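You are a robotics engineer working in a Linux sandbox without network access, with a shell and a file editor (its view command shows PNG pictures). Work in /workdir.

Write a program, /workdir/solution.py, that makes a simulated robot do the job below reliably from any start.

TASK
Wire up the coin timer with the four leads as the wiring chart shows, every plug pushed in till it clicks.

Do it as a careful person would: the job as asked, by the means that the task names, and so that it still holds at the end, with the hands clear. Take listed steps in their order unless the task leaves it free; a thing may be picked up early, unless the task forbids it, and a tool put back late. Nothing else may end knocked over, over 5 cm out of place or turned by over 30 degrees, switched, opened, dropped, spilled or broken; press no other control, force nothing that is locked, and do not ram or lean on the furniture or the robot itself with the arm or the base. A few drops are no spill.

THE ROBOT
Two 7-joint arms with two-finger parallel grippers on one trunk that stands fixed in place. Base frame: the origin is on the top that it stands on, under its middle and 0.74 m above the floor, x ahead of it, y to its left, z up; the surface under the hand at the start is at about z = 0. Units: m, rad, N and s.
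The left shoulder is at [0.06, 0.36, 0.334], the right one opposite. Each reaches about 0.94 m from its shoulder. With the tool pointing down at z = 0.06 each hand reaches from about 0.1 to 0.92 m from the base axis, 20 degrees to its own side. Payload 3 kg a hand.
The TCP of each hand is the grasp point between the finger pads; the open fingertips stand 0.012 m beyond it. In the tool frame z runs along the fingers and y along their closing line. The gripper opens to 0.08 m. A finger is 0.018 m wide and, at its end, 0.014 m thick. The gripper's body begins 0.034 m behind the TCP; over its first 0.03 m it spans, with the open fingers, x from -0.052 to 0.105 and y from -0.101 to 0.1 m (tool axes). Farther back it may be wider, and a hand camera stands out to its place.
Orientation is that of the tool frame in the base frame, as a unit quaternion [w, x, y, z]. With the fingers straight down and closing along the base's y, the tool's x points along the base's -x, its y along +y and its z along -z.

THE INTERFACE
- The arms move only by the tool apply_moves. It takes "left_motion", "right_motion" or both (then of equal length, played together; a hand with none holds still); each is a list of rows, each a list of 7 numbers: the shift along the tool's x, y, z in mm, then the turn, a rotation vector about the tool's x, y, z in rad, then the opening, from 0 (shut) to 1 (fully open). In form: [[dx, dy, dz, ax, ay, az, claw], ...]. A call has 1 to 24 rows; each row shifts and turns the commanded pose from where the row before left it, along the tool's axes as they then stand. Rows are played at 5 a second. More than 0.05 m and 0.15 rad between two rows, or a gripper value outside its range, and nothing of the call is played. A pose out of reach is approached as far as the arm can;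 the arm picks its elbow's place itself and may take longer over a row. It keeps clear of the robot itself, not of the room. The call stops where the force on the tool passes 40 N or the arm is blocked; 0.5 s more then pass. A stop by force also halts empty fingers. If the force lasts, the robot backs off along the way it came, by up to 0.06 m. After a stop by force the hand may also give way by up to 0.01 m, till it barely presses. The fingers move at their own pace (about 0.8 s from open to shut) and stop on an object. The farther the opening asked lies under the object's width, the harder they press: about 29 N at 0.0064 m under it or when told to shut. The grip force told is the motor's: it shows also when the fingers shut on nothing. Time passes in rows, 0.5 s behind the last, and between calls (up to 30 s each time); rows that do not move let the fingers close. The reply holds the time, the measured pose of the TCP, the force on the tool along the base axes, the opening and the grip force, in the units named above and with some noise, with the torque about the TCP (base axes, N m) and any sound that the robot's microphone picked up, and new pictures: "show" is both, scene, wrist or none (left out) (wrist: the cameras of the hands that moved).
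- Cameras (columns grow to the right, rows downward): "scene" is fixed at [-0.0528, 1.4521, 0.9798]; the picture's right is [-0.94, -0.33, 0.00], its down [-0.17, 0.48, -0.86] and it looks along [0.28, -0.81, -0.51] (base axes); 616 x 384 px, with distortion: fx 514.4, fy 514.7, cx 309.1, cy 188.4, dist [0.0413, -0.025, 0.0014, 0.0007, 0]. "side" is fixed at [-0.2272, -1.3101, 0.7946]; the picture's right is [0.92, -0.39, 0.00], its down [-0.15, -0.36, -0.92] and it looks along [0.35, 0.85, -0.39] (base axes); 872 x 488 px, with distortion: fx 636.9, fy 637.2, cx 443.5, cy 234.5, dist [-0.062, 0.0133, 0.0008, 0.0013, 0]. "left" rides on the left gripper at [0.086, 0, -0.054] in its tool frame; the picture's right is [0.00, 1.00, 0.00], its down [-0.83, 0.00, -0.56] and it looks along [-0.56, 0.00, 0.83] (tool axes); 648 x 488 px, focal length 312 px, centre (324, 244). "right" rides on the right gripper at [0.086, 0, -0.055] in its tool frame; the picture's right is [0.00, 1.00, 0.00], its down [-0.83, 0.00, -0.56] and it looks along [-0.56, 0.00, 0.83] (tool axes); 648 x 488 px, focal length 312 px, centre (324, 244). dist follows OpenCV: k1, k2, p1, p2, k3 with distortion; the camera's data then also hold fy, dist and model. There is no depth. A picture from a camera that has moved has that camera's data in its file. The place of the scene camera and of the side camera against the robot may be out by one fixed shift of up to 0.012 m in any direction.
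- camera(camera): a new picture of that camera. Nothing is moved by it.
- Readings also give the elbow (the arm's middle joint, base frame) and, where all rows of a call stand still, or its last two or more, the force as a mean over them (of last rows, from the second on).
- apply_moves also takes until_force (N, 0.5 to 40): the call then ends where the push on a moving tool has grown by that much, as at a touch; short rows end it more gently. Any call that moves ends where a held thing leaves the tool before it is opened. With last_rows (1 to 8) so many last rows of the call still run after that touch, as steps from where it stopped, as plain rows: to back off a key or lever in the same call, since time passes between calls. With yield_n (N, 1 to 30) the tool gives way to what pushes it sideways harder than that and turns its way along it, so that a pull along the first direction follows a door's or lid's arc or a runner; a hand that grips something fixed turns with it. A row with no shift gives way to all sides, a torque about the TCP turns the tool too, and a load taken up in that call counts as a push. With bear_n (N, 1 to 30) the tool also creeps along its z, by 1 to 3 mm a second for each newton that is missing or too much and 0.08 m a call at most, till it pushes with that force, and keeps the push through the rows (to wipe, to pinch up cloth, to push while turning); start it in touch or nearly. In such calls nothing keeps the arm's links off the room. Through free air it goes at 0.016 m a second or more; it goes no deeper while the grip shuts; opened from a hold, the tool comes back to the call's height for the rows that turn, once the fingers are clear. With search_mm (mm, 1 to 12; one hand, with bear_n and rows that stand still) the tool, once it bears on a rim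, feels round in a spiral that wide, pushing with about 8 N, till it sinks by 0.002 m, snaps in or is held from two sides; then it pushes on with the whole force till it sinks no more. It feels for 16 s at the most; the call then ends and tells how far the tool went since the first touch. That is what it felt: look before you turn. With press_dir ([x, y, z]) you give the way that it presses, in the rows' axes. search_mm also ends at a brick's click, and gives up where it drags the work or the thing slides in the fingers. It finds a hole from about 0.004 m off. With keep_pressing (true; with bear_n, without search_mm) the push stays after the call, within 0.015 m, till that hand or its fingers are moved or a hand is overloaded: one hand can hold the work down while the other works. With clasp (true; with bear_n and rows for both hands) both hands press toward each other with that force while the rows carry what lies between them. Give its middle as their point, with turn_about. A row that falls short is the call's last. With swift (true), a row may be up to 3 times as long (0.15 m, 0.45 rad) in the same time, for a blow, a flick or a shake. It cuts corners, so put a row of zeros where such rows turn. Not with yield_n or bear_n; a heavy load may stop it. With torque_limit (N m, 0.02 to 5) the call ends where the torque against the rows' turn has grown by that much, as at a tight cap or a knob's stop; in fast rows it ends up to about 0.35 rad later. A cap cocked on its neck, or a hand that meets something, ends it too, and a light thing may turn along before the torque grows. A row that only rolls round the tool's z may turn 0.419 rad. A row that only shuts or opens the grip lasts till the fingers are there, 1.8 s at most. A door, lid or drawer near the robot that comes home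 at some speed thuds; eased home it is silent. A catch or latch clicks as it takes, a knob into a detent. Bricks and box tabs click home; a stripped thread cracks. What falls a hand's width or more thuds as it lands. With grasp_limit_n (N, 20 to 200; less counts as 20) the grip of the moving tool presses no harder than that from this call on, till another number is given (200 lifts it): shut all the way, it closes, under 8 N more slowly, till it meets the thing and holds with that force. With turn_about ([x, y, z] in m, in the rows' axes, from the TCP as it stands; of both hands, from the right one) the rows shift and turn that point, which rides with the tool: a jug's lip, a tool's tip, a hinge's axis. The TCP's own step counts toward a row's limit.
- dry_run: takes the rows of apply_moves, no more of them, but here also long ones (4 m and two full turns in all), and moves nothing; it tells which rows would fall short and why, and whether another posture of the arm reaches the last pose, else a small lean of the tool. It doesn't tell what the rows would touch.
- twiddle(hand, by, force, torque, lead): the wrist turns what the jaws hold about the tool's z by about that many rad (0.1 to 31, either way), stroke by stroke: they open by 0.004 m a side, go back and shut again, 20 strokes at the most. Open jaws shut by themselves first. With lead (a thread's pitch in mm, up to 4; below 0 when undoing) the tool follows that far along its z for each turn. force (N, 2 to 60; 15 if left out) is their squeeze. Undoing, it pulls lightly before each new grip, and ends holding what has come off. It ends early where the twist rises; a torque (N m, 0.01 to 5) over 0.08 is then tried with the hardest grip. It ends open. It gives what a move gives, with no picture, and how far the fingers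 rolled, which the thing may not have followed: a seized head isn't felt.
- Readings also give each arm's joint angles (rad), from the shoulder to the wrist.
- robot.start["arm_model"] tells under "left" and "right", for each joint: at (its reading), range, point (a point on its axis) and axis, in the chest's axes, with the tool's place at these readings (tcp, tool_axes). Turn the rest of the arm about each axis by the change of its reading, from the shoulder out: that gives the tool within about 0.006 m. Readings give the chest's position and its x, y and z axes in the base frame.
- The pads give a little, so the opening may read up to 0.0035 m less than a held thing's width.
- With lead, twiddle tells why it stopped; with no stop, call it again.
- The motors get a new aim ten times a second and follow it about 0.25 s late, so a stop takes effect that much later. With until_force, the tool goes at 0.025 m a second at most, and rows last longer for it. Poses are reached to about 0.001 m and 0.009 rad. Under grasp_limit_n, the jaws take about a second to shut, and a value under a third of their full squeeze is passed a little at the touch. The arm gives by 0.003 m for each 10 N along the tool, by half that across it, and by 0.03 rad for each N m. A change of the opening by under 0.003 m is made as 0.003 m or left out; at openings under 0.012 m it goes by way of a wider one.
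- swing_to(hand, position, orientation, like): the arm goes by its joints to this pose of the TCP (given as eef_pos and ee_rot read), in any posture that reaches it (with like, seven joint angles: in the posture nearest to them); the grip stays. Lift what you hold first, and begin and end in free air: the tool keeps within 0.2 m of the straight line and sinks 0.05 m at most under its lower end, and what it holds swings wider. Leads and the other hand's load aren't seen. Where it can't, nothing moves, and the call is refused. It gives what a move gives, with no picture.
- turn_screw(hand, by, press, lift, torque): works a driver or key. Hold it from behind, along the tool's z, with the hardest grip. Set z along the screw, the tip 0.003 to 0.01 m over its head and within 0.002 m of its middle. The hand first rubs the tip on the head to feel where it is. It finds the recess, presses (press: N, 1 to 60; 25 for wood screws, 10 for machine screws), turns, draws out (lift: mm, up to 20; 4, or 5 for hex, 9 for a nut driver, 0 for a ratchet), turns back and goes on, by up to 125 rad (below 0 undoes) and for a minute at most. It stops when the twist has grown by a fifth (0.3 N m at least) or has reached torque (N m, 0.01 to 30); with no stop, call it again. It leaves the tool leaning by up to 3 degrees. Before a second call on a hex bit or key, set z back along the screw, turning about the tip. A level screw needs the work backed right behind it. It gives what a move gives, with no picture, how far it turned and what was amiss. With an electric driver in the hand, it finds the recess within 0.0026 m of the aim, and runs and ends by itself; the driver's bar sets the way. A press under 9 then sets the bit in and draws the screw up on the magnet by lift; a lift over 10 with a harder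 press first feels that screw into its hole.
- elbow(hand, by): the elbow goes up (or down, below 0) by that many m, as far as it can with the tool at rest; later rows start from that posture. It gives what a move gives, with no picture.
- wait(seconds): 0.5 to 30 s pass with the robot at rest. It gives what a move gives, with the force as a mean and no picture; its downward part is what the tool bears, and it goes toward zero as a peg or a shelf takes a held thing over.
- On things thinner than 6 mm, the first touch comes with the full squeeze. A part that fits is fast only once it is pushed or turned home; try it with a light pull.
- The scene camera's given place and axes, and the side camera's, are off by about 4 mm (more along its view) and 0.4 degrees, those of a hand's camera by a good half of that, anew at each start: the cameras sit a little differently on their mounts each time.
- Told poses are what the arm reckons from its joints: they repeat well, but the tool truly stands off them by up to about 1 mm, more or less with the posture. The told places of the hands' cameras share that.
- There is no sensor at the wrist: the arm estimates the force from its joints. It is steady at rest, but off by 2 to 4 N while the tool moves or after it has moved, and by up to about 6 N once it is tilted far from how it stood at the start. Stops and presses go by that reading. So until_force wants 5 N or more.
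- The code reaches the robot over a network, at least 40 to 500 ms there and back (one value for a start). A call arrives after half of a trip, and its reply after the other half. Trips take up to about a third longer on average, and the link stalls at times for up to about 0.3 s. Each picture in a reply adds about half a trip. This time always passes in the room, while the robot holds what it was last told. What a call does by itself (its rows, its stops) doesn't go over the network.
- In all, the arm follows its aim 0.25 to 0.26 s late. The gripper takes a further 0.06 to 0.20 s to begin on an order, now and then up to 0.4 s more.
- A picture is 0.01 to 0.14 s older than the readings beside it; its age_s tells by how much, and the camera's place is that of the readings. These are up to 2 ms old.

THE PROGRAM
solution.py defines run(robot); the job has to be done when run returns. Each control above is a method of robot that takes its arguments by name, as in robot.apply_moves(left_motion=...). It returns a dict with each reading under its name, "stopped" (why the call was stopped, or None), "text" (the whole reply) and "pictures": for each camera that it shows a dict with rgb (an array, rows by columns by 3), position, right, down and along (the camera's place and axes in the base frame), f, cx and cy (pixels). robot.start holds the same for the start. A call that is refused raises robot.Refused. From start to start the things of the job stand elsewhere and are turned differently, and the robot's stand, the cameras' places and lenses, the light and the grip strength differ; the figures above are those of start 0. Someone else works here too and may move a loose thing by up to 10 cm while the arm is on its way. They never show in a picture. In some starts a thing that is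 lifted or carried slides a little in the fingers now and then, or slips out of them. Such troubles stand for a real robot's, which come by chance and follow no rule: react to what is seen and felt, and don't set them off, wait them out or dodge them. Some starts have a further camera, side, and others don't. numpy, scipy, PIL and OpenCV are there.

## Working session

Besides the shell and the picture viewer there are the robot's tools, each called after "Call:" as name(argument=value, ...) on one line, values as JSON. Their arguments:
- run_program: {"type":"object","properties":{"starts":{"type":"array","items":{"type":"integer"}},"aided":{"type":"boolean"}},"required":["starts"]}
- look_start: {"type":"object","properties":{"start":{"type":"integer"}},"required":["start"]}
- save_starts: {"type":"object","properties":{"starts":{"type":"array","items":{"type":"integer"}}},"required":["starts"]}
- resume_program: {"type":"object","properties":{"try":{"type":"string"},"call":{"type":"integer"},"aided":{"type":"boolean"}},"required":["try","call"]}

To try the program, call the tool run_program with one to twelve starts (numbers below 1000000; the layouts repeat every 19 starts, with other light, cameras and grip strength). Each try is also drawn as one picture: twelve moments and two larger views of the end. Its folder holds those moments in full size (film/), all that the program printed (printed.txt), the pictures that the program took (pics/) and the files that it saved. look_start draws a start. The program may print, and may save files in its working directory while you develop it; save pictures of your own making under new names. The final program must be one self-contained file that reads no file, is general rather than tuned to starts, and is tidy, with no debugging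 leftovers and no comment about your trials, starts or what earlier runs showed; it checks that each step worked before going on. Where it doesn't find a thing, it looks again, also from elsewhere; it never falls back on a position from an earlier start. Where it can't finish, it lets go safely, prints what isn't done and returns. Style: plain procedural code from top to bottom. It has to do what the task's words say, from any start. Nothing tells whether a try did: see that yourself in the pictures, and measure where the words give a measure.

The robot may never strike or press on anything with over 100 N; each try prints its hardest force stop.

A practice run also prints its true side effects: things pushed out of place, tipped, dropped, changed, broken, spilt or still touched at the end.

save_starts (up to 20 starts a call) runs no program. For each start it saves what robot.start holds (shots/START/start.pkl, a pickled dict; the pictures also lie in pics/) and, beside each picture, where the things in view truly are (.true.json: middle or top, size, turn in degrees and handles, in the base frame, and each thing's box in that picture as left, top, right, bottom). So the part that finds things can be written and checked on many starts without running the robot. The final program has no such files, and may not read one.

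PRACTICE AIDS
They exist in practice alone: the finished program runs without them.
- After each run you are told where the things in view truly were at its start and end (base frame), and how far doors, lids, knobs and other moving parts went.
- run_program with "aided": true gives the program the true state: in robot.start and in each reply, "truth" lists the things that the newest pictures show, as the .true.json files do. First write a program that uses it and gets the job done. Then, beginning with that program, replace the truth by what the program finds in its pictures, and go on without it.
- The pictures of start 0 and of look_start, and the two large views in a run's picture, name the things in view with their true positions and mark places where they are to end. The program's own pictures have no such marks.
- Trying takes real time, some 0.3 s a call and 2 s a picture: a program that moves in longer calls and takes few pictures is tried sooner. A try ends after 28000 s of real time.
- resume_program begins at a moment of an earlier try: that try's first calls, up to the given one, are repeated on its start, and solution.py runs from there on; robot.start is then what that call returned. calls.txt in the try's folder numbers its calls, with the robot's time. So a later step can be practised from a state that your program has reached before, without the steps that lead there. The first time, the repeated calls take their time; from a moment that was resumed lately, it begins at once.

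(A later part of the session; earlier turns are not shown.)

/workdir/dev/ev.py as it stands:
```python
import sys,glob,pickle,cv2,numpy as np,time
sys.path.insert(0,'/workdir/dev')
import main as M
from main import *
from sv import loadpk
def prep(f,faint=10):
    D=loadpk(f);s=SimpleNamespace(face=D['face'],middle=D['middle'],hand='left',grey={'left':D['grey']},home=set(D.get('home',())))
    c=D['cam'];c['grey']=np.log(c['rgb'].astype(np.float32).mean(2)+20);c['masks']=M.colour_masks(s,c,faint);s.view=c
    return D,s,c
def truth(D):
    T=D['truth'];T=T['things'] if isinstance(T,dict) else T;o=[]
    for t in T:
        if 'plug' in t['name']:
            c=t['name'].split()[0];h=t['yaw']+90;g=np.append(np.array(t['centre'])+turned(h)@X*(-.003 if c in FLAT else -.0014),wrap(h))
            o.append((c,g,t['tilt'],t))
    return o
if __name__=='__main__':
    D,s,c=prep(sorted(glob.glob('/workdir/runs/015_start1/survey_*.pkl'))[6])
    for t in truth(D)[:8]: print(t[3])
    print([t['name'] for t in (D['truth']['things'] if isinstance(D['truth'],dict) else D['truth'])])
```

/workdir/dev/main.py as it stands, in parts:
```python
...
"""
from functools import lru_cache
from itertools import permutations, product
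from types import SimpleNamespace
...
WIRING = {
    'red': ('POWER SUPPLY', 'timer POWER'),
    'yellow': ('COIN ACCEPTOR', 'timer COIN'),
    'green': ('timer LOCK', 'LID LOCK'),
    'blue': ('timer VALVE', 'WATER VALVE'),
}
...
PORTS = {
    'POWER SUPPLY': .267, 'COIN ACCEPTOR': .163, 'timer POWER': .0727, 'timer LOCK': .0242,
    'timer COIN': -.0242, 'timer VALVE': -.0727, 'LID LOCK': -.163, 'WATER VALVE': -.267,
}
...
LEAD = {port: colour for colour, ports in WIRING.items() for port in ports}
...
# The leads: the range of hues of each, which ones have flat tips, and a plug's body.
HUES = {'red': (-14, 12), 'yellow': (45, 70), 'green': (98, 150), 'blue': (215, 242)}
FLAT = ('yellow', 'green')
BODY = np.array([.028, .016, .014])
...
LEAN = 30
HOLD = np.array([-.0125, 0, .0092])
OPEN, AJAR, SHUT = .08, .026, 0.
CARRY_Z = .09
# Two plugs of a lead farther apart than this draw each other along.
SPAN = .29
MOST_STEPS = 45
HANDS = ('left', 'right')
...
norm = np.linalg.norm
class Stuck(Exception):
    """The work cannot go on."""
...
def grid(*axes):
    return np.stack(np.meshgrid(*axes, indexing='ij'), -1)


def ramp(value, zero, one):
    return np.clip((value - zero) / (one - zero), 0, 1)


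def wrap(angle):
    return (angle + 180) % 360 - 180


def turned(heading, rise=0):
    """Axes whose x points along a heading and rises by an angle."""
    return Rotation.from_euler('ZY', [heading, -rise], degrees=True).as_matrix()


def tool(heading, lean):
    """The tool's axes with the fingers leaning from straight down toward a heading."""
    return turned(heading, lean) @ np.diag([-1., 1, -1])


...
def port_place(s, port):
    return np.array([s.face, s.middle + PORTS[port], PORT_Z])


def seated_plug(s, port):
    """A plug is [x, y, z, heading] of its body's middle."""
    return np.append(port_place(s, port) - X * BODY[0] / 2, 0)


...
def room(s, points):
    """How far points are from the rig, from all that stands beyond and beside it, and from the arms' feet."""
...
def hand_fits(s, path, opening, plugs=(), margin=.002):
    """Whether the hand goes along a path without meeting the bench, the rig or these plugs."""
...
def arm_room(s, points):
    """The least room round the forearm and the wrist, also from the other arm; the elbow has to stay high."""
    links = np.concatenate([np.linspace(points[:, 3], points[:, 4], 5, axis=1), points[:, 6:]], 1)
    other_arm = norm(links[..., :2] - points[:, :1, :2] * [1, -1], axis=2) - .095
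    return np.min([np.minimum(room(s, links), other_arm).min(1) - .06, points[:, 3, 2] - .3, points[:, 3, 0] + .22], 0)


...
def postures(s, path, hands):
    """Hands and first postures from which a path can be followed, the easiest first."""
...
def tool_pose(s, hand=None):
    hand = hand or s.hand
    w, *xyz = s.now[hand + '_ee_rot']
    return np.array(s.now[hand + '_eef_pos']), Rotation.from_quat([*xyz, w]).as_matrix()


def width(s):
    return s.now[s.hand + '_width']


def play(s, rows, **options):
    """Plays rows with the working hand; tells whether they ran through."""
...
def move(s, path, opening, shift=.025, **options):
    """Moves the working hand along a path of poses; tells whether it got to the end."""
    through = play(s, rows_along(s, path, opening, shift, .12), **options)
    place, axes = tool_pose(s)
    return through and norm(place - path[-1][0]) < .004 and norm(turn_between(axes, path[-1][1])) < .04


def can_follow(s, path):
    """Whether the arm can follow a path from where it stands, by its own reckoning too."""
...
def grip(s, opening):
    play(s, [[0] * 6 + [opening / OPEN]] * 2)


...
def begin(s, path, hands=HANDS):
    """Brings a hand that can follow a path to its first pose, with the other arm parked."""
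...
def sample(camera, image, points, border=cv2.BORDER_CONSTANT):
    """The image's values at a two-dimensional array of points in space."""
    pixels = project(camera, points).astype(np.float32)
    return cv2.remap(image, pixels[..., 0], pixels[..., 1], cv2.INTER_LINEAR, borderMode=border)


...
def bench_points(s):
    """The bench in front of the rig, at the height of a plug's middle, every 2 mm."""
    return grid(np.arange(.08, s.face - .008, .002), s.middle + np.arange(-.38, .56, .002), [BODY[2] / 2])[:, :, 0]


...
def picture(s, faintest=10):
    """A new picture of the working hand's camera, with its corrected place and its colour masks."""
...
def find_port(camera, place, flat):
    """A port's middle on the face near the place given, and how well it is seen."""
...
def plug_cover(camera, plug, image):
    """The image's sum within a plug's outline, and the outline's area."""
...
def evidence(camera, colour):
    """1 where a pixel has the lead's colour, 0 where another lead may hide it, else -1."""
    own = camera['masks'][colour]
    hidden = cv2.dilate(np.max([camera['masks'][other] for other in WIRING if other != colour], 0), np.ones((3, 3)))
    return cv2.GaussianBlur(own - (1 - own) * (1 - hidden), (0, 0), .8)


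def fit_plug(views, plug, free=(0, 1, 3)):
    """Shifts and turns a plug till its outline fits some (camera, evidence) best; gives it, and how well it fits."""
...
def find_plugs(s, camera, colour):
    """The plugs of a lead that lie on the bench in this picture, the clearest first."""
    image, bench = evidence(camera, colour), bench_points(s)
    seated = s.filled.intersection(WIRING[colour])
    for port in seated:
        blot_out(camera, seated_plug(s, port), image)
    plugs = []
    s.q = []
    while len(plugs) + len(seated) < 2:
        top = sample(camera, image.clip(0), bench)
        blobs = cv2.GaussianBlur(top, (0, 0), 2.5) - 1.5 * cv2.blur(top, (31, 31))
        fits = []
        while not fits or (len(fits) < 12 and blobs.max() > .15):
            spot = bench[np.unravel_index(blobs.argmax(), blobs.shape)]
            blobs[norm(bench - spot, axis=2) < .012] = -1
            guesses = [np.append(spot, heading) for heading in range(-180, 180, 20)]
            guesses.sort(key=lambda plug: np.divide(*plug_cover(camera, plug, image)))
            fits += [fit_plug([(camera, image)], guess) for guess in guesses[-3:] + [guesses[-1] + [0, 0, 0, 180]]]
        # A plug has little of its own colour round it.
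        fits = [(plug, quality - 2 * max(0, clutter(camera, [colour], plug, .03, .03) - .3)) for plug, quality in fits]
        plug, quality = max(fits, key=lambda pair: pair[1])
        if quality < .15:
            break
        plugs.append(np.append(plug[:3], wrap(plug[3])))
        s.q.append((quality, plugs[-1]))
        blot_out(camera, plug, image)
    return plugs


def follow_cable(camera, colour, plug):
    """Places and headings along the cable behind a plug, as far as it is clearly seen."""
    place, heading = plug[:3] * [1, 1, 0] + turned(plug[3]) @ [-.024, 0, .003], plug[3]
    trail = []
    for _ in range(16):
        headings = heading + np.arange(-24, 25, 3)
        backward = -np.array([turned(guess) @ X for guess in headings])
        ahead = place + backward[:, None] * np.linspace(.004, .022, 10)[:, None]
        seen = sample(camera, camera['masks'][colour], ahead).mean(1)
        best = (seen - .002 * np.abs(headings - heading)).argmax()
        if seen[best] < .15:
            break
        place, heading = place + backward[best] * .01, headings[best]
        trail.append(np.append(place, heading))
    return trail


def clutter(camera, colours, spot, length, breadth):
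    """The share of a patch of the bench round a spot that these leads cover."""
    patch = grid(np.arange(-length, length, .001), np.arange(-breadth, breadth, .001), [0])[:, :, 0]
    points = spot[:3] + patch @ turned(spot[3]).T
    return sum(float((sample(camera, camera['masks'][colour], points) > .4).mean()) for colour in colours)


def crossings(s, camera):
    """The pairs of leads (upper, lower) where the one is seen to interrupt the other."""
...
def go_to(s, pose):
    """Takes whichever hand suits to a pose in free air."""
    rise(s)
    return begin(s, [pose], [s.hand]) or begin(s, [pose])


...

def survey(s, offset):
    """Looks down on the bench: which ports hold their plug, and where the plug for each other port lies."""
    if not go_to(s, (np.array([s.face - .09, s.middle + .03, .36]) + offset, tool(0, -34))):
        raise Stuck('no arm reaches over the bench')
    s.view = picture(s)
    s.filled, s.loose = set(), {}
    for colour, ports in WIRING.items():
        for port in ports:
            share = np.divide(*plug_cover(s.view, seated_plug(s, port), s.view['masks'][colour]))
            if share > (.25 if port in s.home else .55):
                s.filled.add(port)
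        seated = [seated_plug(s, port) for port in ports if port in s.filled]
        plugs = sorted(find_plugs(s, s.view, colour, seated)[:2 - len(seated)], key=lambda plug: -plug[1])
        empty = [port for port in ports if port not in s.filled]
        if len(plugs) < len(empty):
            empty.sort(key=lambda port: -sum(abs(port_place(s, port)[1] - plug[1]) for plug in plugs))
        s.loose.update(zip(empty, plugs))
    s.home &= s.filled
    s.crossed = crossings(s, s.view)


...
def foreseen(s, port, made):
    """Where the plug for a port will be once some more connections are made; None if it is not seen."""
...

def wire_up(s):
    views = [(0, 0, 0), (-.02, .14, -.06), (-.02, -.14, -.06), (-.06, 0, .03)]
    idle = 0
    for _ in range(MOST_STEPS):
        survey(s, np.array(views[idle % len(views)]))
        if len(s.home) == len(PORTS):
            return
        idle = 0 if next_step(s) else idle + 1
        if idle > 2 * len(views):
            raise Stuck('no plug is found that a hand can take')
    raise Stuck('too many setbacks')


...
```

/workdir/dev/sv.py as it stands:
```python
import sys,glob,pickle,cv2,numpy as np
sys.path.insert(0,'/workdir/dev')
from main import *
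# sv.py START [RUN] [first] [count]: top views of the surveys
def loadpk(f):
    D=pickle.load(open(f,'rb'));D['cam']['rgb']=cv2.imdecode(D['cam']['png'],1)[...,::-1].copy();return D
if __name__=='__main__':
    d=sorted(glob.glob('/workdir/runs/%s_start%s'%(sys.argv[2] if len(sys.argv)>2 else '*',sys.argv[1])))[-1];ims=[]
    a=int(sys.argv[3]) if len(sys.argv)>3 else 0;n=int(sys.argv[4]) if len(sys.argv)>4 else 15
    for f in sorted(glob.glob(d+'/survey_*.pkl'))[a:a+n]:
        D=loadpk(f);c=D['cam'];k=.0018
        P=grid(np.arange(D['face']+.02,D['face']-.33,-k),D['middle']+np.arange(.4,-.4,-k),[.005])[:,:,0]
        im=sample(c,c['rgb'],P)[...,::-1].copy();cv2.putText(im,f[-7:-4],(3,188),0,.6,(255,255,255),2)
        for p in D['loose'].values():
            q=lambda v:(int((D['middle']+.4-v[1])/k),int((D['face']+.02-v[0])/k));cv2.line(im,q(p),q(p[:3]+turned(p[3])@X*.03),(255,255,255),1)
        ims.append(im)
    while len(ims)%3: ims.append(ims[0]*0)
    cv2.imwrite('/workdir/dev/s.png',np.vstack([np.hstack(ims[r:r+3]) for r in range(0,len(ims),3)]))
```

```bash
cd /workdir/dev; python - <<'E'
t=open('main.py').read()
t=t.replace("'yellow': (45, 70), 'green': (98, 150)","'yellow': (45, 66), 'green': (82, 150)")
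t=t.replace('''    """The least room round the forearm and the wrist, also from the other arm; the elbow has to stay high."""
    links = np.concatenate([np.linspace(points[:, 3], points[:, 4], 5, axis=1), points[:, 6:]], 1)
    other_arm = norm(links[..., :2] - points[:, :1, :2] * [1, -1], axis=2) - .095
    return np.min([np.minimum(room(s, links), other_arm).min(1) - .06, points[:, 3, 2] - .3, points[:, 3, 0] + .22], 0)
''','''    """The least room round the forearm and the wrist, also from the robot itself; the elbow has to stay high."""
    links = np.concatenate([np.linspace(points[:, 3], points[:, 4], 6, axis=1), points[:, 6:]], 1)
    other_arm = norm(links[..., :2] - points[:, :1, :2] * [1, -1], axis=2) - .095
    head = norm(links - [.03, 0, .38], axis=2) - .115
    around = np.min([room(s, links), other_arm, head], (0, 2)) - .06
    return np.min([around, points[:, 3, 2] - .3, points[:, 3, 0] + .22], 0)
''')
t=t.replace('''    s.q = []
''','').replace('''        s.q.append((quality, plugs[-1]))
''','')
t=t.replace('''# Two plugs of a lead farther apart than this draw each other along.
SPAN = .29
''','''# A lead's length between its plugs, and how far apart they can be before the one drags the other.
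LENGTH, SPAN = .42, .29
''')
t=t.replace("CARRY_Z = .09","CARRY_Z = .08")
t=t.replace("from itertools import permutations, product","from itertools import permutations, product")
a=t.index('def survey(');b=t.index('def wire_up(')
t=t[:a]+'''def cable_points(s, colour):
    """Points along a lead as the survey shows it. Near a port that holds it, it hangs above the bench."""
    points = bench_points(s)
    for port in s.filled.intersection(WIRING[colour]):
        near = np.abs(points[..., 1] - port_place(s, port)[1]) < .07
        points[near, 2] = (.003 + .039 * ramp(s.face - points[..., 0], .13, .045))[near]
    top = sample(s.view, s.view['masks'][colour], points)
    thin = (cv2.blur(top, (3, 3)) > .25) & (cv2.blur(top, (25, 25)) < .35) & (points[..., 0] < s.face - .025)
    return np.unique((points[thin][:, :2] / .008).round(), axis=0) * .008


def survey(s, offset):
    """Looks down on the bench: which ports hold their plug, and where the plug for each other port lies."""
    if not go_to(s, (np.array([s.face - .09, s.middle + .03, .36]) + offset, tool(0, -34))):
        raise Stuck('no arm reaches over the bench')
    s.view = picture(s)
    shares = {port: np.divide(*plug_cover(s.view, seated_plug(s, port), s.view['masks'][LEAD[port]])) for port in PORTS}
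    s.filled = {port for port in PORTS if shares[port] > (.25 if port in s.home else .5)}
    s.home &= s.filled
    s.loose = {}
    for colour, ports in WIRING.items():
        plugs, empty = find_plugs(s, s.view, colour), [port for port in ports if port not in s.filled]
        left = Y + sum(turned(plug[3]) @ Y for plug in plugs)
        plugs.sort(key=lambda plug: -plug[:3] @ left)
        if len(plugs) < len(empty):
            empty.sort(key=lambda port: sum(abs(port_place(s, port)[1] - plug[1]) for plug in plugs))
        s.loose.update(zip(empty, plugs))
    s.cables = {colour: cable_points(s, colour) for colour in WIRING}
    s.crossed = crossings(s, s.view)


# ---------------------------------------------------------------- planning
# The plugs are numbered by their ports, in the order of the chart, so that plug i ^ 1 is the mate of plug i.
# A layout tells for each plug the number of its place: i is its port, 8 + i where it lies now, the rest are spots.

def list_places(s):
    """All places that the plugs may take. A plug that is not seen is taken to lie before its port."""
    seats = [seated_plug(s, port) for port in LEAD]
    lying = [s.loose.get(port, seat - [.1, 0, 0, 0]) for port, seat in zip(LEAD, seats)]
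    spots = product([.05, .075, .1, .125, .15], np.arange(-.2625, .33, .0125))
    return np.array(seats + lying + [[s.face - back, s.middle + left, BODY[2] / 2, 0] for back, left in spots])


def layout_now(s):
    return tuple(i + 8 * (port not in s.filled) for i, port in enumerate(LEAD))


def sprung(i, plug, mate):
    """The heading that the stiff cable gives plug i, lying so far from its mate."""
    side, gap = 1 - 2 * (i % 2), plug[:2] - mate[:2]
    least = np.degrees(np.arctan2(-gap[0], side * gap[1])) + 330 * (norm(gap) - .16)
    return side * max(side * plug[3], least) if norm(gap) > .17 else plug[3]


def bow(ends):
    """Points along the cable between two plugs."""
    part = np.linspace(0, 1, 36)[:, None]
    chord = ends[0, :2] + (ends[1, :2] - ends[0, :2]) * part ** 2 * (3 - 2 * part)
    first, last = np.c_[np.cos(np.radians(ends[:, 3])), np.sin(np.radians(ends[:, 3]))]
    bows = chord - np.linspace(0, .8, 21)[:, None, None] * part * (1 - part) * (first * (1 - part) + last * part)
    return bows[np.abs(norm(np.diff(bows, axis=1), axis=2).sum(1) - LENGTH).argmin()]


def foresee(s, i, pair):
    """What the lead of plugs i and i + 1 does in a pair of places.

    Gives how much (0 to 1) it hinders the fingers at each place, the places whose cable it would lie across,
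    and by how much each of its own plugs is turned too far for the hand to fit before the rig.
    """
    if (i, pair) not in s.foreseen:
        ends, as_seen = s.places[list(pair)], pair == layout_now(s)[i:i + 2]
        for k in (0, 1):
            if pair[k] >= 8 and not as_seen:
                ends[k, 3] = sprung(k, ends[k], ends[1 - k])
        points = np.r_[ends[:, :2], s.cables[list(WIRING)[i // 2]] if as_seen else bow(ends)]
        widths = np.where(np.arange(len(points)) < 2, .024, .009)
        for seat in ends[np.array(pair) < 8]:
            widths = np.maximum(widths, .024 * ramp(norm(points - seat[:2], axis=1), .15, .1))
        dx, dy = (points[:, k] - s.places[:, k, None] for k in (0, 1))
        cos, sin = (turn(np.radians(s.places[:, 3:])) for turn in (np.cos, np.sin))
        ahead, aside = dx * cos + dy * sin, dy * cos - dx * sin
        clear = (np.hypot(np.maximum(np.abs(ahead + .004) - .02, 0), aside) - widths).min(1)
        across = ((ahead < 0) & (ahead > -.16) & (np.abs(aside) < .012)).any(1)
        back = s.face - ends[:, 0]
        excess = np.abs(ends[:, 3]) - np.where(back < .095, np.degrees(np.arcsin(ramp(back, -.006, .095))), 90)
        s.foreseen[i, pair] = ramp(clear, .009 if as_seen else .016, 0), across, excess
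    return s.foreseen[i, pair]


def others_on(s, layout, i):
    """How much the other leads hinder the fingers at each place."""
    return np.max([foresee(s, k, layout[k:k + 2])[0] for k in range(0, 8, 2) if k != i & 6], 0)


def troubles(s, layout, under, i):
    """How awkward (0 to 1) plug i is to grip, and what it costs to lift it from under other leads."""
    awkward = max(foresee(s, k, layout[k:k + 2])[0][layout[i]] for k in range(0, 8, 2) if k != i & 6)
    excess = foresee(s, i & 6, layout[i & 6:][:2])[2][i % 2]
    awkward = max(awkward, min(max(excess, 0) / 30, 1) ** 2, .35 * s.setbacks[list(LEAD)[i]] * (layout[i] == i + 8))
    lifting = 0
    for k in under[i]:
        # The lead will stay hooked into a finished one, which is the worse the farther apart they belong.
        apart = abs(s.places[k, 1] - s.places[i & 6, 1]) - .19
        lifting += .3 + 20 * max(apart, 0) if layout[k:k + 2] == (k, k + 1) else 1
    return awkward, lifting


def moves_left(s, i, place, mate):
    """About how many moves a lead still takes, with plug i and its mate at these places (numbers or arrays)."""
    counts = []
    for k, first, second in ((i, place, mate), (i ^ 1, mate, place)):
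        own, other = (s.places[k, :2] - s.places[at, :2] for at in (first, second))
        beyond = norm(other, axis=-1) - SPAN
        passes = other[..., 1] * (1 - 2 * (k % 2)) < .05
        counts.append((beyond > 0) * (1 + beyond + (norm(own, axis=-1) > SPAN - .07)) + 3 * passes)
    return (place >= 8) * 1 + (mate >= 8) + (place >= 8) * (mate >= 8) * np.minimum(*counts)


def placing_costs(s, layout, i):
    """What it costs to put plug i at each place. It must neither drag its mate nor pass it."""
    gap = s.places[:, :2] - s.places[layout[i ^ 1], :2]
    cost = ramp(norm(gap, axis=1), SPAN - .01, SPAN + .05) * (5 if layout[i ^ 1] >= 8 else 50)
    cost += 8 * ramp(gap[:, 1] * (1 - 2 * (i % 2)), .065, 0)
    cost[16:] += 2.5 * others_on(s, layout, i)[16:] + 2 * np.abs(s.face - .09 - s.places[16:, 0])
    cost[:16] += np.where(np.arange(16) == i, 0, np.inf)
    return cost + s.no_end[i] * (layout == layout_now(s)) * 100


def best_spots(s, layout, i, count):
    """The best spots for plug i, apart from each other, with an eye to what the other leads will cover."""
    costs = placing_costs(s, layout, i) + moves_left(s, i, np.arange(len(s.places)), layout[i ^ 1])
    costs += others_on(s, tuple(range(8)), i) + np.abs(s.places[:, 1] - s.places[i, 1]) + s.no_start[i] * .9
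    costs[:16] = np.inf
    spots = []
    for _ in range(count):
        spots.append(int(costs.argmin()))
        costs[norm(s.places[:, :2] - s.places[spots[-1], :2], axis=1) < .035] = np.inf
    return spots


def next_layouts(s, layout, under):
    """All sensible moves from a layout: the cost, the move (plug, place), and the layout and layering after it."""
    for i, port in enumerate(LEAD):
        if layout[i] == i or port not in s.loose:
            continue
        awkward, lifting = troubles(s, layout, under, i)
        costs = placing_costs(s, layout, i) + 1 + lifting + 2.5 * awkward
        costs[i] += 3.5 * awkward + 100 * s.no_start[i][layout[i]]
        for place in [i] + best_spots(s, layout, i, 4):
            if costs[place] < 50:
                after = layout[:i] + (place,) + layout[i + 1:]
                across = foresee(s, i & 6, after[i & 6:][:2])[1]
                layers = tuple(frozenset() if k == i else leads - {i & 6} | ({i & 6} if across[after[k]] and k != i ^ 1 else set())
                               for k, leads in enumerate(under))
                yield costs[place], (i, place), after, layers


def plan(s):
    """The cheapest moves that bring every plug to its port, found by a beam search."""
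    now, colours = layout_now(s), list(LEAD.values())
    under = tuple(frozenset(k for k in range(0, 8, 2) if (colours[k], colours[i]) in s.crossed and foresee(s, k, now[k:k + 2])[1][now[i]])
                  for i in range(8))
    beam, best, partial = [(0, 0, (), now, under)], (np.inf, ()), ()
    while beam and beam[0][0] < best[0] and len(beam[0][2]) < 24:
        reached = {}
        for _, spent, moves, layout, under in beam:
            for cost, last, after, layers in next_layouts(s, layout, under):
                if after not in reached or spent + cost < reached[after][1]:
                    ahead = sum(moves_left(s, k, after[k], after[k + 1]) for k in range(0, 8, 2))
                    ahead += sum(np.dot(troubles(s, after, layers, k), (1.8, .7)) for k in range(8) if after[k] != k)
                    reached[after] = (spent + cost + ahead, spent + cost, moves + (last,), after, layers)
        beam = sorted(reached.values())[:BEAM]
        partial = partial or (beam[0][2] if beam else ())
        best = min([best] + [(spent, moves) for _, spent, moves, layout, _ in beam if max(layout) < 8])
    s.cost = best[0]
    return best[1] or partial


# ---------------------------------------------------------------- handling a plug

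def plugs_besides(s, port):
    """Every plug on the bench or in a port but the one for this port."""
    return [s.loose.get(other, seated_plug(s, other)) for other in (s.filled | s.loose.keys()) - {port}]


def holding(plug, offset=(0, 0, 0), lean=LEAN):
    """The tool's pose that holds a plug, shifted in the plug's axes."""
    hold = HOLD * [lean / LEAN, 1, 1] - Z * .0025 * (1 - lean / LEAN)
    return plug[:3] + turned(plug[3]) @ (hold + offset), tool(plug[3], lean)


def skewed(plug, skew):
    """A plug as it lies once the closing fingers have turned it by an angle, which also squeezes it forward."""
    ahead = turned(plug[3] + skew) @ X
    return plug + np.append(ahead * (.008 + .00018 * abs(skew)) - turned(plug[3]) @ X * .008, skew)


def opening_for(skew):
    return AJAR + .0003 * abs(skew)


def way_down(plug, lean=LEAN):
    """From a look at a plug from above, by way of a close look, to the grip on it."""
    top = holding(plug, (-.015, 0, .144))[0], tool(plug[3], lean / 3)
    return [top] + [holding(plug, offset, lean) for offset in ((-.022, 0, .05), (-.008, 0, .02), (0, 0, 0))]


def way_up(plug, lean=LEAN):
    return [holding(plug, offset, lean) for offset in ((-.006, 0, .02), (-.008, 0, CARRY_Z - .016))]


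def way_in(goal):
    """To just before a port and a little under it, where the port shows above the held plug."""
    return [holding(goal, (-.04, 0, CARRY_Z - .05)), holding(goal, (-.035, 0, 0)), holding(goal, (-.028, 0, -.014))]


def way_onto(spot, lean=LEAN):
    return [holding(spot, (0, 0, height), lean) for height in (CARRY_Z - .016, .02, SHALLOW)]


def pick_up(s, port, skew, lean, shallow):
    """From above a plug, measures it twice and grips it; gives how it then lies, or None.

    A shallow grip keeps the fingertips above cables that lie beside the plug.
    """
    colour, plug, opening = LEAD[port], s.loose[port], opening_for(skew)
    above, rest = picture(s), WIRING.keys() - {colour}
    view = above, evidence(above, colour)
    seen, quality = fit_plug([view], plug)
    if quality < .4 or norm(seen[:2] - plug[:2]) > .015 or abs(wrap(seen[3] - plug[3])) > 20:
        return None
    if not move(s, way_down(skewed(seen, skew), lean)[1:2], opening, .03, until_force=12):
        return None
    close = picture(s)
    plug, _ = fit_plug([view, (close, evidence(close, colour))], seen, free=(0, 1, 2, 3))
    if np.divide(*plug_cover(close, plug, evidence(close, colour))) < .45 or lies_across(above, rest, plug):
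        return None
    s.lifted = SHALLOW * (shallow or clutter(above, rest, plug - np.append(turned(plug[3]) @ X * .01, 0), .014, .032) > .01)
    plug[2] = max(BODY[2] / 2, plug[2] - .001) + s.lifted
    plug = skewed(plug, skew)
    if not hand_fits(s, way_down(plug, lean)[1:], opening - .003, plugs_besides(s, port), 0):
        return None
    move(s, way_down(plug, lean)[2:], opening, .008, until_force=8)
    if norm(tool_pose(s)[0] - holding(plug, lean=lean)[0]) > .004:
        return None
    grip(s, SHUT)
    if width(s) < .011 or width(s) > .0172:
        grip(s, opening)
        return None
    return plug


def lies_across(camera, colours, plug):
    """Whether one of these leads hides a part of a plug's body."""
    top = plug[:3] + grid(np.arange(-.012, .012, .001), np.arange(-.005, .0051, .001), [BODY[2] / 2])[:, :, 0] @ turned(plug[3]).T
    return sum((sample(camera, camera['masks'][colour], top) > .4).mean() for colour in colours) > .03


def in_hand(s, camera, colour):
    """How far the held plug stands above its proper place, at its tip and between the pads; None if not held well.

    Seen from behind, a plug that points up looks taller, and one that points down has its rear raised.
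    """
    heights = np.arange(-.02, .02, .0002)
    rear = tool_pose(s)[0] - HOLD - X * BODY[0] / 2
    strips = [sample(camera, camera['masks'][colour], rear + grid([0], side * np.linspace(.003, .0055, 6), heights)[0]) for side in (1, -1)]
    run = np.cumsum(2 * np.mean(strips, 1).min(0) - 1)
    bottom, top = heights[run[:100].argmin()], heights[100 + run[100:].argmax()]
    raised = bottom + .0071
    pitch = 60 * max(0, top - bottom - .0158) - 70 * max(0, raised + s.lifted - .001)
    if width(s) < .011 or top - bottom < .011 or abs(pitch) > .25 or abs(raised + s.lifted) > .006:
        return None
    return raised + .038 * pitch, raised + .008 * pitch


def set_down(s, way):
    """Carries the held plug along a way that ends on the bench; tells whether it got there."""
    if move(s, way[:-1], SHUT, .02, until_force=12):
        move(s, way[-1:], SHUT, .008, until_force=7)
    return norm(tool_pose(s)[0] - way[-1][0]) < .004


def lay_down(s, port):
    """Lays the held plug on a free spot of the bench, and lets go."""
    tries, lean = 0, np.degrees(np.arccos(-tool_pose(s)[1][2, 2]))
    for spot in s.places[best_spots(s, layout_now(s), list(LEAD).index(port), 20)]:
        place, axes = tool_pose(s)
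        clear = np.array([min(place[0], s.face - .06), place[1], place[2]])
        way = [(clear, axes), (np.append(clear[:2], CARRY_Z), axes)] + way_onto(spot, lean)
        if width(s) < .003 or tries > 2:
            break
        if hand_fits(s, way, AJAR, plugs_besides(s, port)) and can_follow(s, way):
            if set_down(s, way):
                break
            tries += 1
    grip(s, AJAR)


def ease_off(s):
    """Takes back what is left of a push."""
    for _ in range(4):
        force = np.array(s.now[s.hand + '_force'])
        if norm(force) > 8:
            play(s, [[*(tool_pose(s)[1].T @ force * .2), 0, 0, 0, SHUT], [0] * 7])


def push(s, aim, home):
    """Pushes the held plug's tip into its port, then brings the pads in line and pushes on till it clicks."""
    place, axes = aim
    press = dict(bear_n=27, press_dir=(axes.T @ X).tolist())
    s.clicked = False
    if not move(s, [(place - X * .005, axes)], SHUT, .002, until_force=8):
        play(s, [[0] * 7] * 5, search_mm=4, **press)
    for wiggle in np.array([0 * Z, -Z, Z, Y, -Y]) * .002:
        off = home[0] + wiggle - tool_pose(s)[0]
        if s.clicked or width(s) < .011 or not -.006 < off[0] < .009 or norm(off[1:]) > .01:
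            break
        play(s, [[*(axes.T @ (off * [0, 250, 250])), 0, 0, 0, SHUT]] * 4 + [[0] * 7] * 4, **press)
    ease_off(s)
    return s.clicked


def plug_in(s, port):
    """Aims the held plug at its port by sight and pushes it in, twice if need be."""
    colour, goal = LEAD[port], seated_plug(s, port)
    for _ in range(2):
        if not move(s, way_in(goal)[1:], SHUT, .008, until_force=14):
            return False
        camera = picture(s, 4)
        raised = in_hand(s, camera, colour)
        if raised is None:
            return False
        middle, quality = find_port(camera, port_place(s, port), colour in FLAT)
        if quality > .33:
            goal[1:3] = middle[1:]
        tip = .012 if colour in FLAT else .009
        move(s, [holding(goal, (-tip - gap, 0, -raised[0])) for gap in (.009, .005)], SHUT, .008)
        if push(s, *(holding(goal, (0, 0, -height)) for height in raised)):
            return True
        place, axes = tool_pose(s)
        move(s, [(place - X * .02, axes)], SHUT, .006)
    return False


def skews_for(plug):
    """Angles at which the hand may come down on a plug, straight first, then turned toward the rig."""
    return np.array([0, 12, -12, 24, -24]) * (-1 if plug[3] > 0 else 1)


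def connect(s, port):
    """Takes a plug from the bench to its port. Gives None if no hand can do that from where it lies."""
    goal, others = seated_plug(s, port), plugs_besides(s, port)
    for skew in skews_for(s.loose[port]):
        held = skewed(s.loose[port], skew)
        way = way_up(held) + way_in(goal)
        if hand_fits(s, way_down(held), opening_for(skew) - .003, others) and hand_fits(s, way, BODY[1], others):
            if begin(s, way_down(held) + way + [holding(goal)]):
                break
    else:
        return None
    plug = pick_up(s, port, skew, LEAN, False)
    if plug is None:
        return False
    if move(s, way_up(plug) + way_in(goal)[:1], SHUT, .02, until_force=14) and plug_in(s, port):
        s.home.add(port)
        grip(s, AJAR)
    else:
        lay_down(s, port)
    return True


def shift_by_body(s, port, spot):
    """Takes a plug to a spot on the bench. Gives None if no hand can do that."""
    plug, others = s.loose[port], plugs_besides(s, port)
    for skew, lean, turn in product(skews_for(plug), (10, LEAN, 0), (1, 0)):
        held, onto = skewed(plug, skew), way_onto(spot * [1, 1, 1, turn], lean)
        way = way_up(held, lean) + onto
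        if hand_fits(s, way_down(held, lean), opening_for(skew) - .003, others) and hand_fits(s, way, AJAR - .003, others):
            if begin(s, way_down(held, lean) + way):
                break
    else:
        return None
    plug = pick_up(s, port, skew, lean, True)
    if plug is None:
        return False
    if set_down(s, way_up(plug, lean) + onto):
        grip(s, AJAR)
    else:
        lay_down(s, port)
    return True


def shift_by_cable(s, port, spot):
    """Draws a plug out by its cable and takes it to a spot on the bench. Gives None if no hand can do that."""
    colour, plug, others = LEAD[port], s.loose[port], plugs_besides(s, port)
    for (count, place), lean, skew in product(list(enumerate(follow_cable(s.view, colour, plug)))[1:], (0, 15), (0, 25, -25)):
        height, behind = .0125 + lean * .00012, .034 + .01 * count
        grab = (np.append(place[:2], height), tool(place[3] + skew, lean))
        down = [(grab[0] + Z * .15, grab[1]), (grab[0] + Z * .05, grab[1]), grab]
        end = (np.append((spot[:3] - turned(spot[3]) @ X * behind)[:2], height + .001), tool(spot[3], lean))
        drawn = grab[0] + turned(place[3]) @ [-.03, 0, .008]
        way = [(drawn, grab[1]), (drawn + Z * .06, grab[1]), (end[0] + Z * .068, end[1]), (end[0] + Z * .02, end[1]), end]
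        if clutter(s.view, WIRING.keys() - {colour}, place, .014, .024) < .01 and hand_fits(s, down, AJAR + .006, others + [plug]):
            if hand_fits(s, [grab] + way, BODY[1], others) and begin(s, down + way):
                break
    else:
        return None
    move(s, down[1:2], AJAR + .006, .03, until_force=12)
    camera = picture(s)
    if clutter(camera, [colour], place, .006, .008) < .1:
        return False
    move(s, down[2:], AJAR + .006, .008, until_force=7)
    grip(s, SHUT)
    held = width(s) > .001
    if held and not set_down(s, way):
        place, axes = tool_pose(s)
        move(s, [(np.append(place[:2], end[0][2]), axes)], SHUT, .008, until_force=7)
    grip(s, AJAR)
    return held


def shift(s, i, place):
    """Moves plug i to a spot, by its body if the fingers have room there, else by its cable."""
    port, spot, layout = list(LEAD)[i], s.places[place].copy(), layout_now(s)
    spot[3] = np.clip(sprung(i, spot, s.places[layout[i ^ 1]]), -30, 30)
    hindered = others_on(s, layout, i)[8 + i] > .9 or s.setbacks[port] % 3 == 2
    for means in (shift_by_body, shift_by_cable)[::-1 if hindered else 1]:
        done = means(s, port, spot)
        if done is not None:
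            return done
    return None


def pull_out(s, port):
    """Takes a plug that sits in its port without having clicked back to the bench."""
    seat = seated_plug(s, port)
    out = holding(seat, (-.035, 0, 0))
    if not begin(s, way_down(seat) + [out]) or not move(s, way_down(seat)[1:], AJAR, .01, until_force=8):
        return False
    grip(s, SHUT)
    move(s, [out], SHUT, .004)
    lay_down(s, port)
    return True


def can_go_on(s, i, place):
    """Whether an arm can take plug i from a spot to its port."""
    goal, plug = s.places[i], s.places[place].copy()
    plug[3] = sprung(i, plug, s.places[i ^ 1] if list(LEAD)[i ^ 1] in s.filled else plug)
    return any(postures(s, way_down(held) + way_up(held) + way_in(goal) + [holding(goal)], HANDS)
               for held in (skewed(plug, skew) for skew in skews_for(plug)[:3]))


def next_step(s):
    """Makes the first move of the best plan that the arms can follow. Tells whether anything could be tried."""
    s.places, s.foreseen = list_places(s), {}
    s.no_start, s.no_end = np.zeros((2, 8, len(s.places)), bool)
    if any(pull_out(s, port) for port in s.filled - s.home):
        return True
    for _ in range(14):
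        moves = plan(s)
        if not moves:
            break
        i, place = moves[0]
        port, near = list(LEAD)[i], norm(s.places[:, :2] - s.places[place, :2], axis=1) < .04
        if place != i and [after for k, after in moves[1:] if k == i][:1] == [i] and not can_go_on(s, i, place):
            s.no_start[i, 16:] |= near[16:]
            continue
        done = connect(s, port) if place == i else shift(s, i, place)
        if done is not None:
            s.setbacks[port] = 0 if done else s.setbacks[port] + 1
            return True
        if place == i:
            s.no_start[i, 8 + i] = True
        else:
            s.no_end[i] |= True if s.no_end[i].sum() > 25 else near
    return False


'''+t[b:]
t=t.replace("CARRY_Z = .08","CARRY_Z, SHALLOW = .08, .0025").replace("MOST_STEPS = 45","MOST_STEPS, BEAM = 45, 20").replace("from functools import lru_cache\n","")
t=t.replace("for _ in range(16):\n        headings","for _ in range(7):\n        headings")
open('main.py','w').write(t)
E
cat > e10.py <<'E'
from ev import *
import main as M
SH=['rL','rR','yL','yR','gL','gR','bL','bR']
def fm(s,moves): return ' '.join(SH[i]+('' if p==i else '(%.0f,%.0f)'%((s.face-s.places[p,0])*1e3,(s.places[p,1]-s.middle)*1e3)) for i,p in moves)
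def setup(s,c):
    M.go_to=lambda *a:True;M.picture=lambda s:c;M.survey(s,0);s.setbacks=dict.fromkeys(PORTS,0)
    s.places,s.foreseen=list_places(s),{};s.no_start,s.no_end=np.zeros((2,8,len(s.places)),bool)
if __name__=='__main__':
  for f in sorted(glob.glob('/workdir/runs/015_*/survey_016.pkl')):
    D,s,c=prep(f);t=time.time();setup(s,c);t1=time.time();mv=plan(s)
    print(f[18:24],' '.join('%s[%.0f %.0f %.0f]'%(SH[i],(s.face-p[0])*1e3,(p[1]-s.middle)*1e3,p[3]) for i,p in enumerate(s.places[8:16])),[len(v) for v in s.cables.values()],s.crossed)
    print('   ',len(mv),'%.1f'%s.cost,fm(s,mv),'%.1f %.1fs'%(t1-t,time.time()-t1),len(s.foreseen))
E
python e10.py; sed -n 1,30p off.py
```

```text
start0 rL[40 46 -8] rR[55 -74 -8] yL[80 -211 6] yR[64 -330 6] gL[78 306 11] gR[58 187 12] bL[64 -19 10] bR[41 -137 10] [219, 134, 131, 237] {('blue', 'red')}
    17 21.2 yL(100,-200) bL(75,-12) rL(100,150) rR rL bR bL gR(100,38) gL(100,200) gR(150,-50) gL gR yL(100,-37) yR(100,-200) yL(150,50) yR yL 1.1 1.6s 639
start1 rL[45 159 -25] rR[98 51 -26] yL[106 -219 -31] yR[166 -322 -31] gL[33 211 -28] gR[91 106 -28] bL[71 -5 -1] bR[70 -125 0] [187, 146, 128, 261] {('green', 'red')}
    1 inf rL(100,200) 1.1 2.4s 582
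start5 rL[47 178 -24] rR[96 68 -24] yL[131 -104 38] yR[52 -196 39] gL[103 341 8] gR[90 221 10] bL[27 84 -32] bR[93 -17 -32] [185, 149, 137, 215] {('green', 'red')}
    17 20.9 rL rR(125,100) yL(100,50) bR(100,-125) yR bL(100,-62) bR bL rR(100,100) yL gL(100,313) gR(100,38) gL(100,200) gR(150,-50) gL gR rR 1.1 1.3s 567
start8 rL[47 34 0] rR[52 -88 -4] yL[149 -79 0] yR[140 -200 2] gL[57 311 6] gR[48 191 6] bL[54 -52 3] bR[45 -172 4] [160, 144, 132, 445] {('yellow', 'blue')}
    15 18.0 rL(100,150) rR yR(100,-238) bL(50,-100) yL(150,38) yR bL bR gR(50,25) rL yL gL(100,200) gR(150,-50) gL gR 1.1 1.2s 563
import sys,pickle,numpy as np
sys.path.insert(0,'/workdir/dev')
from main import *
np.set_printoptions(precision=2,suppress=True,linewidth=170)
LAY=pickle.load(open('/workdir/dev/layouts.pkl','rb'))
def state(k=0):
    st=pickle.load(open(f'/workdir/shots/{k}/start.pkl','rb'));st=dict(st)
    now=dict(st);now['left_joint angles']=PARKED;now['right_joint angles']=PARKED
    return SimpleNamespace(robot=SimpleNamespace(start=st),now=now,hand='right',face=LAY[k][0],middle=LAY[k][1],dice=np.random.default_rng(0),home=set(),filled=set(),loose={})
```

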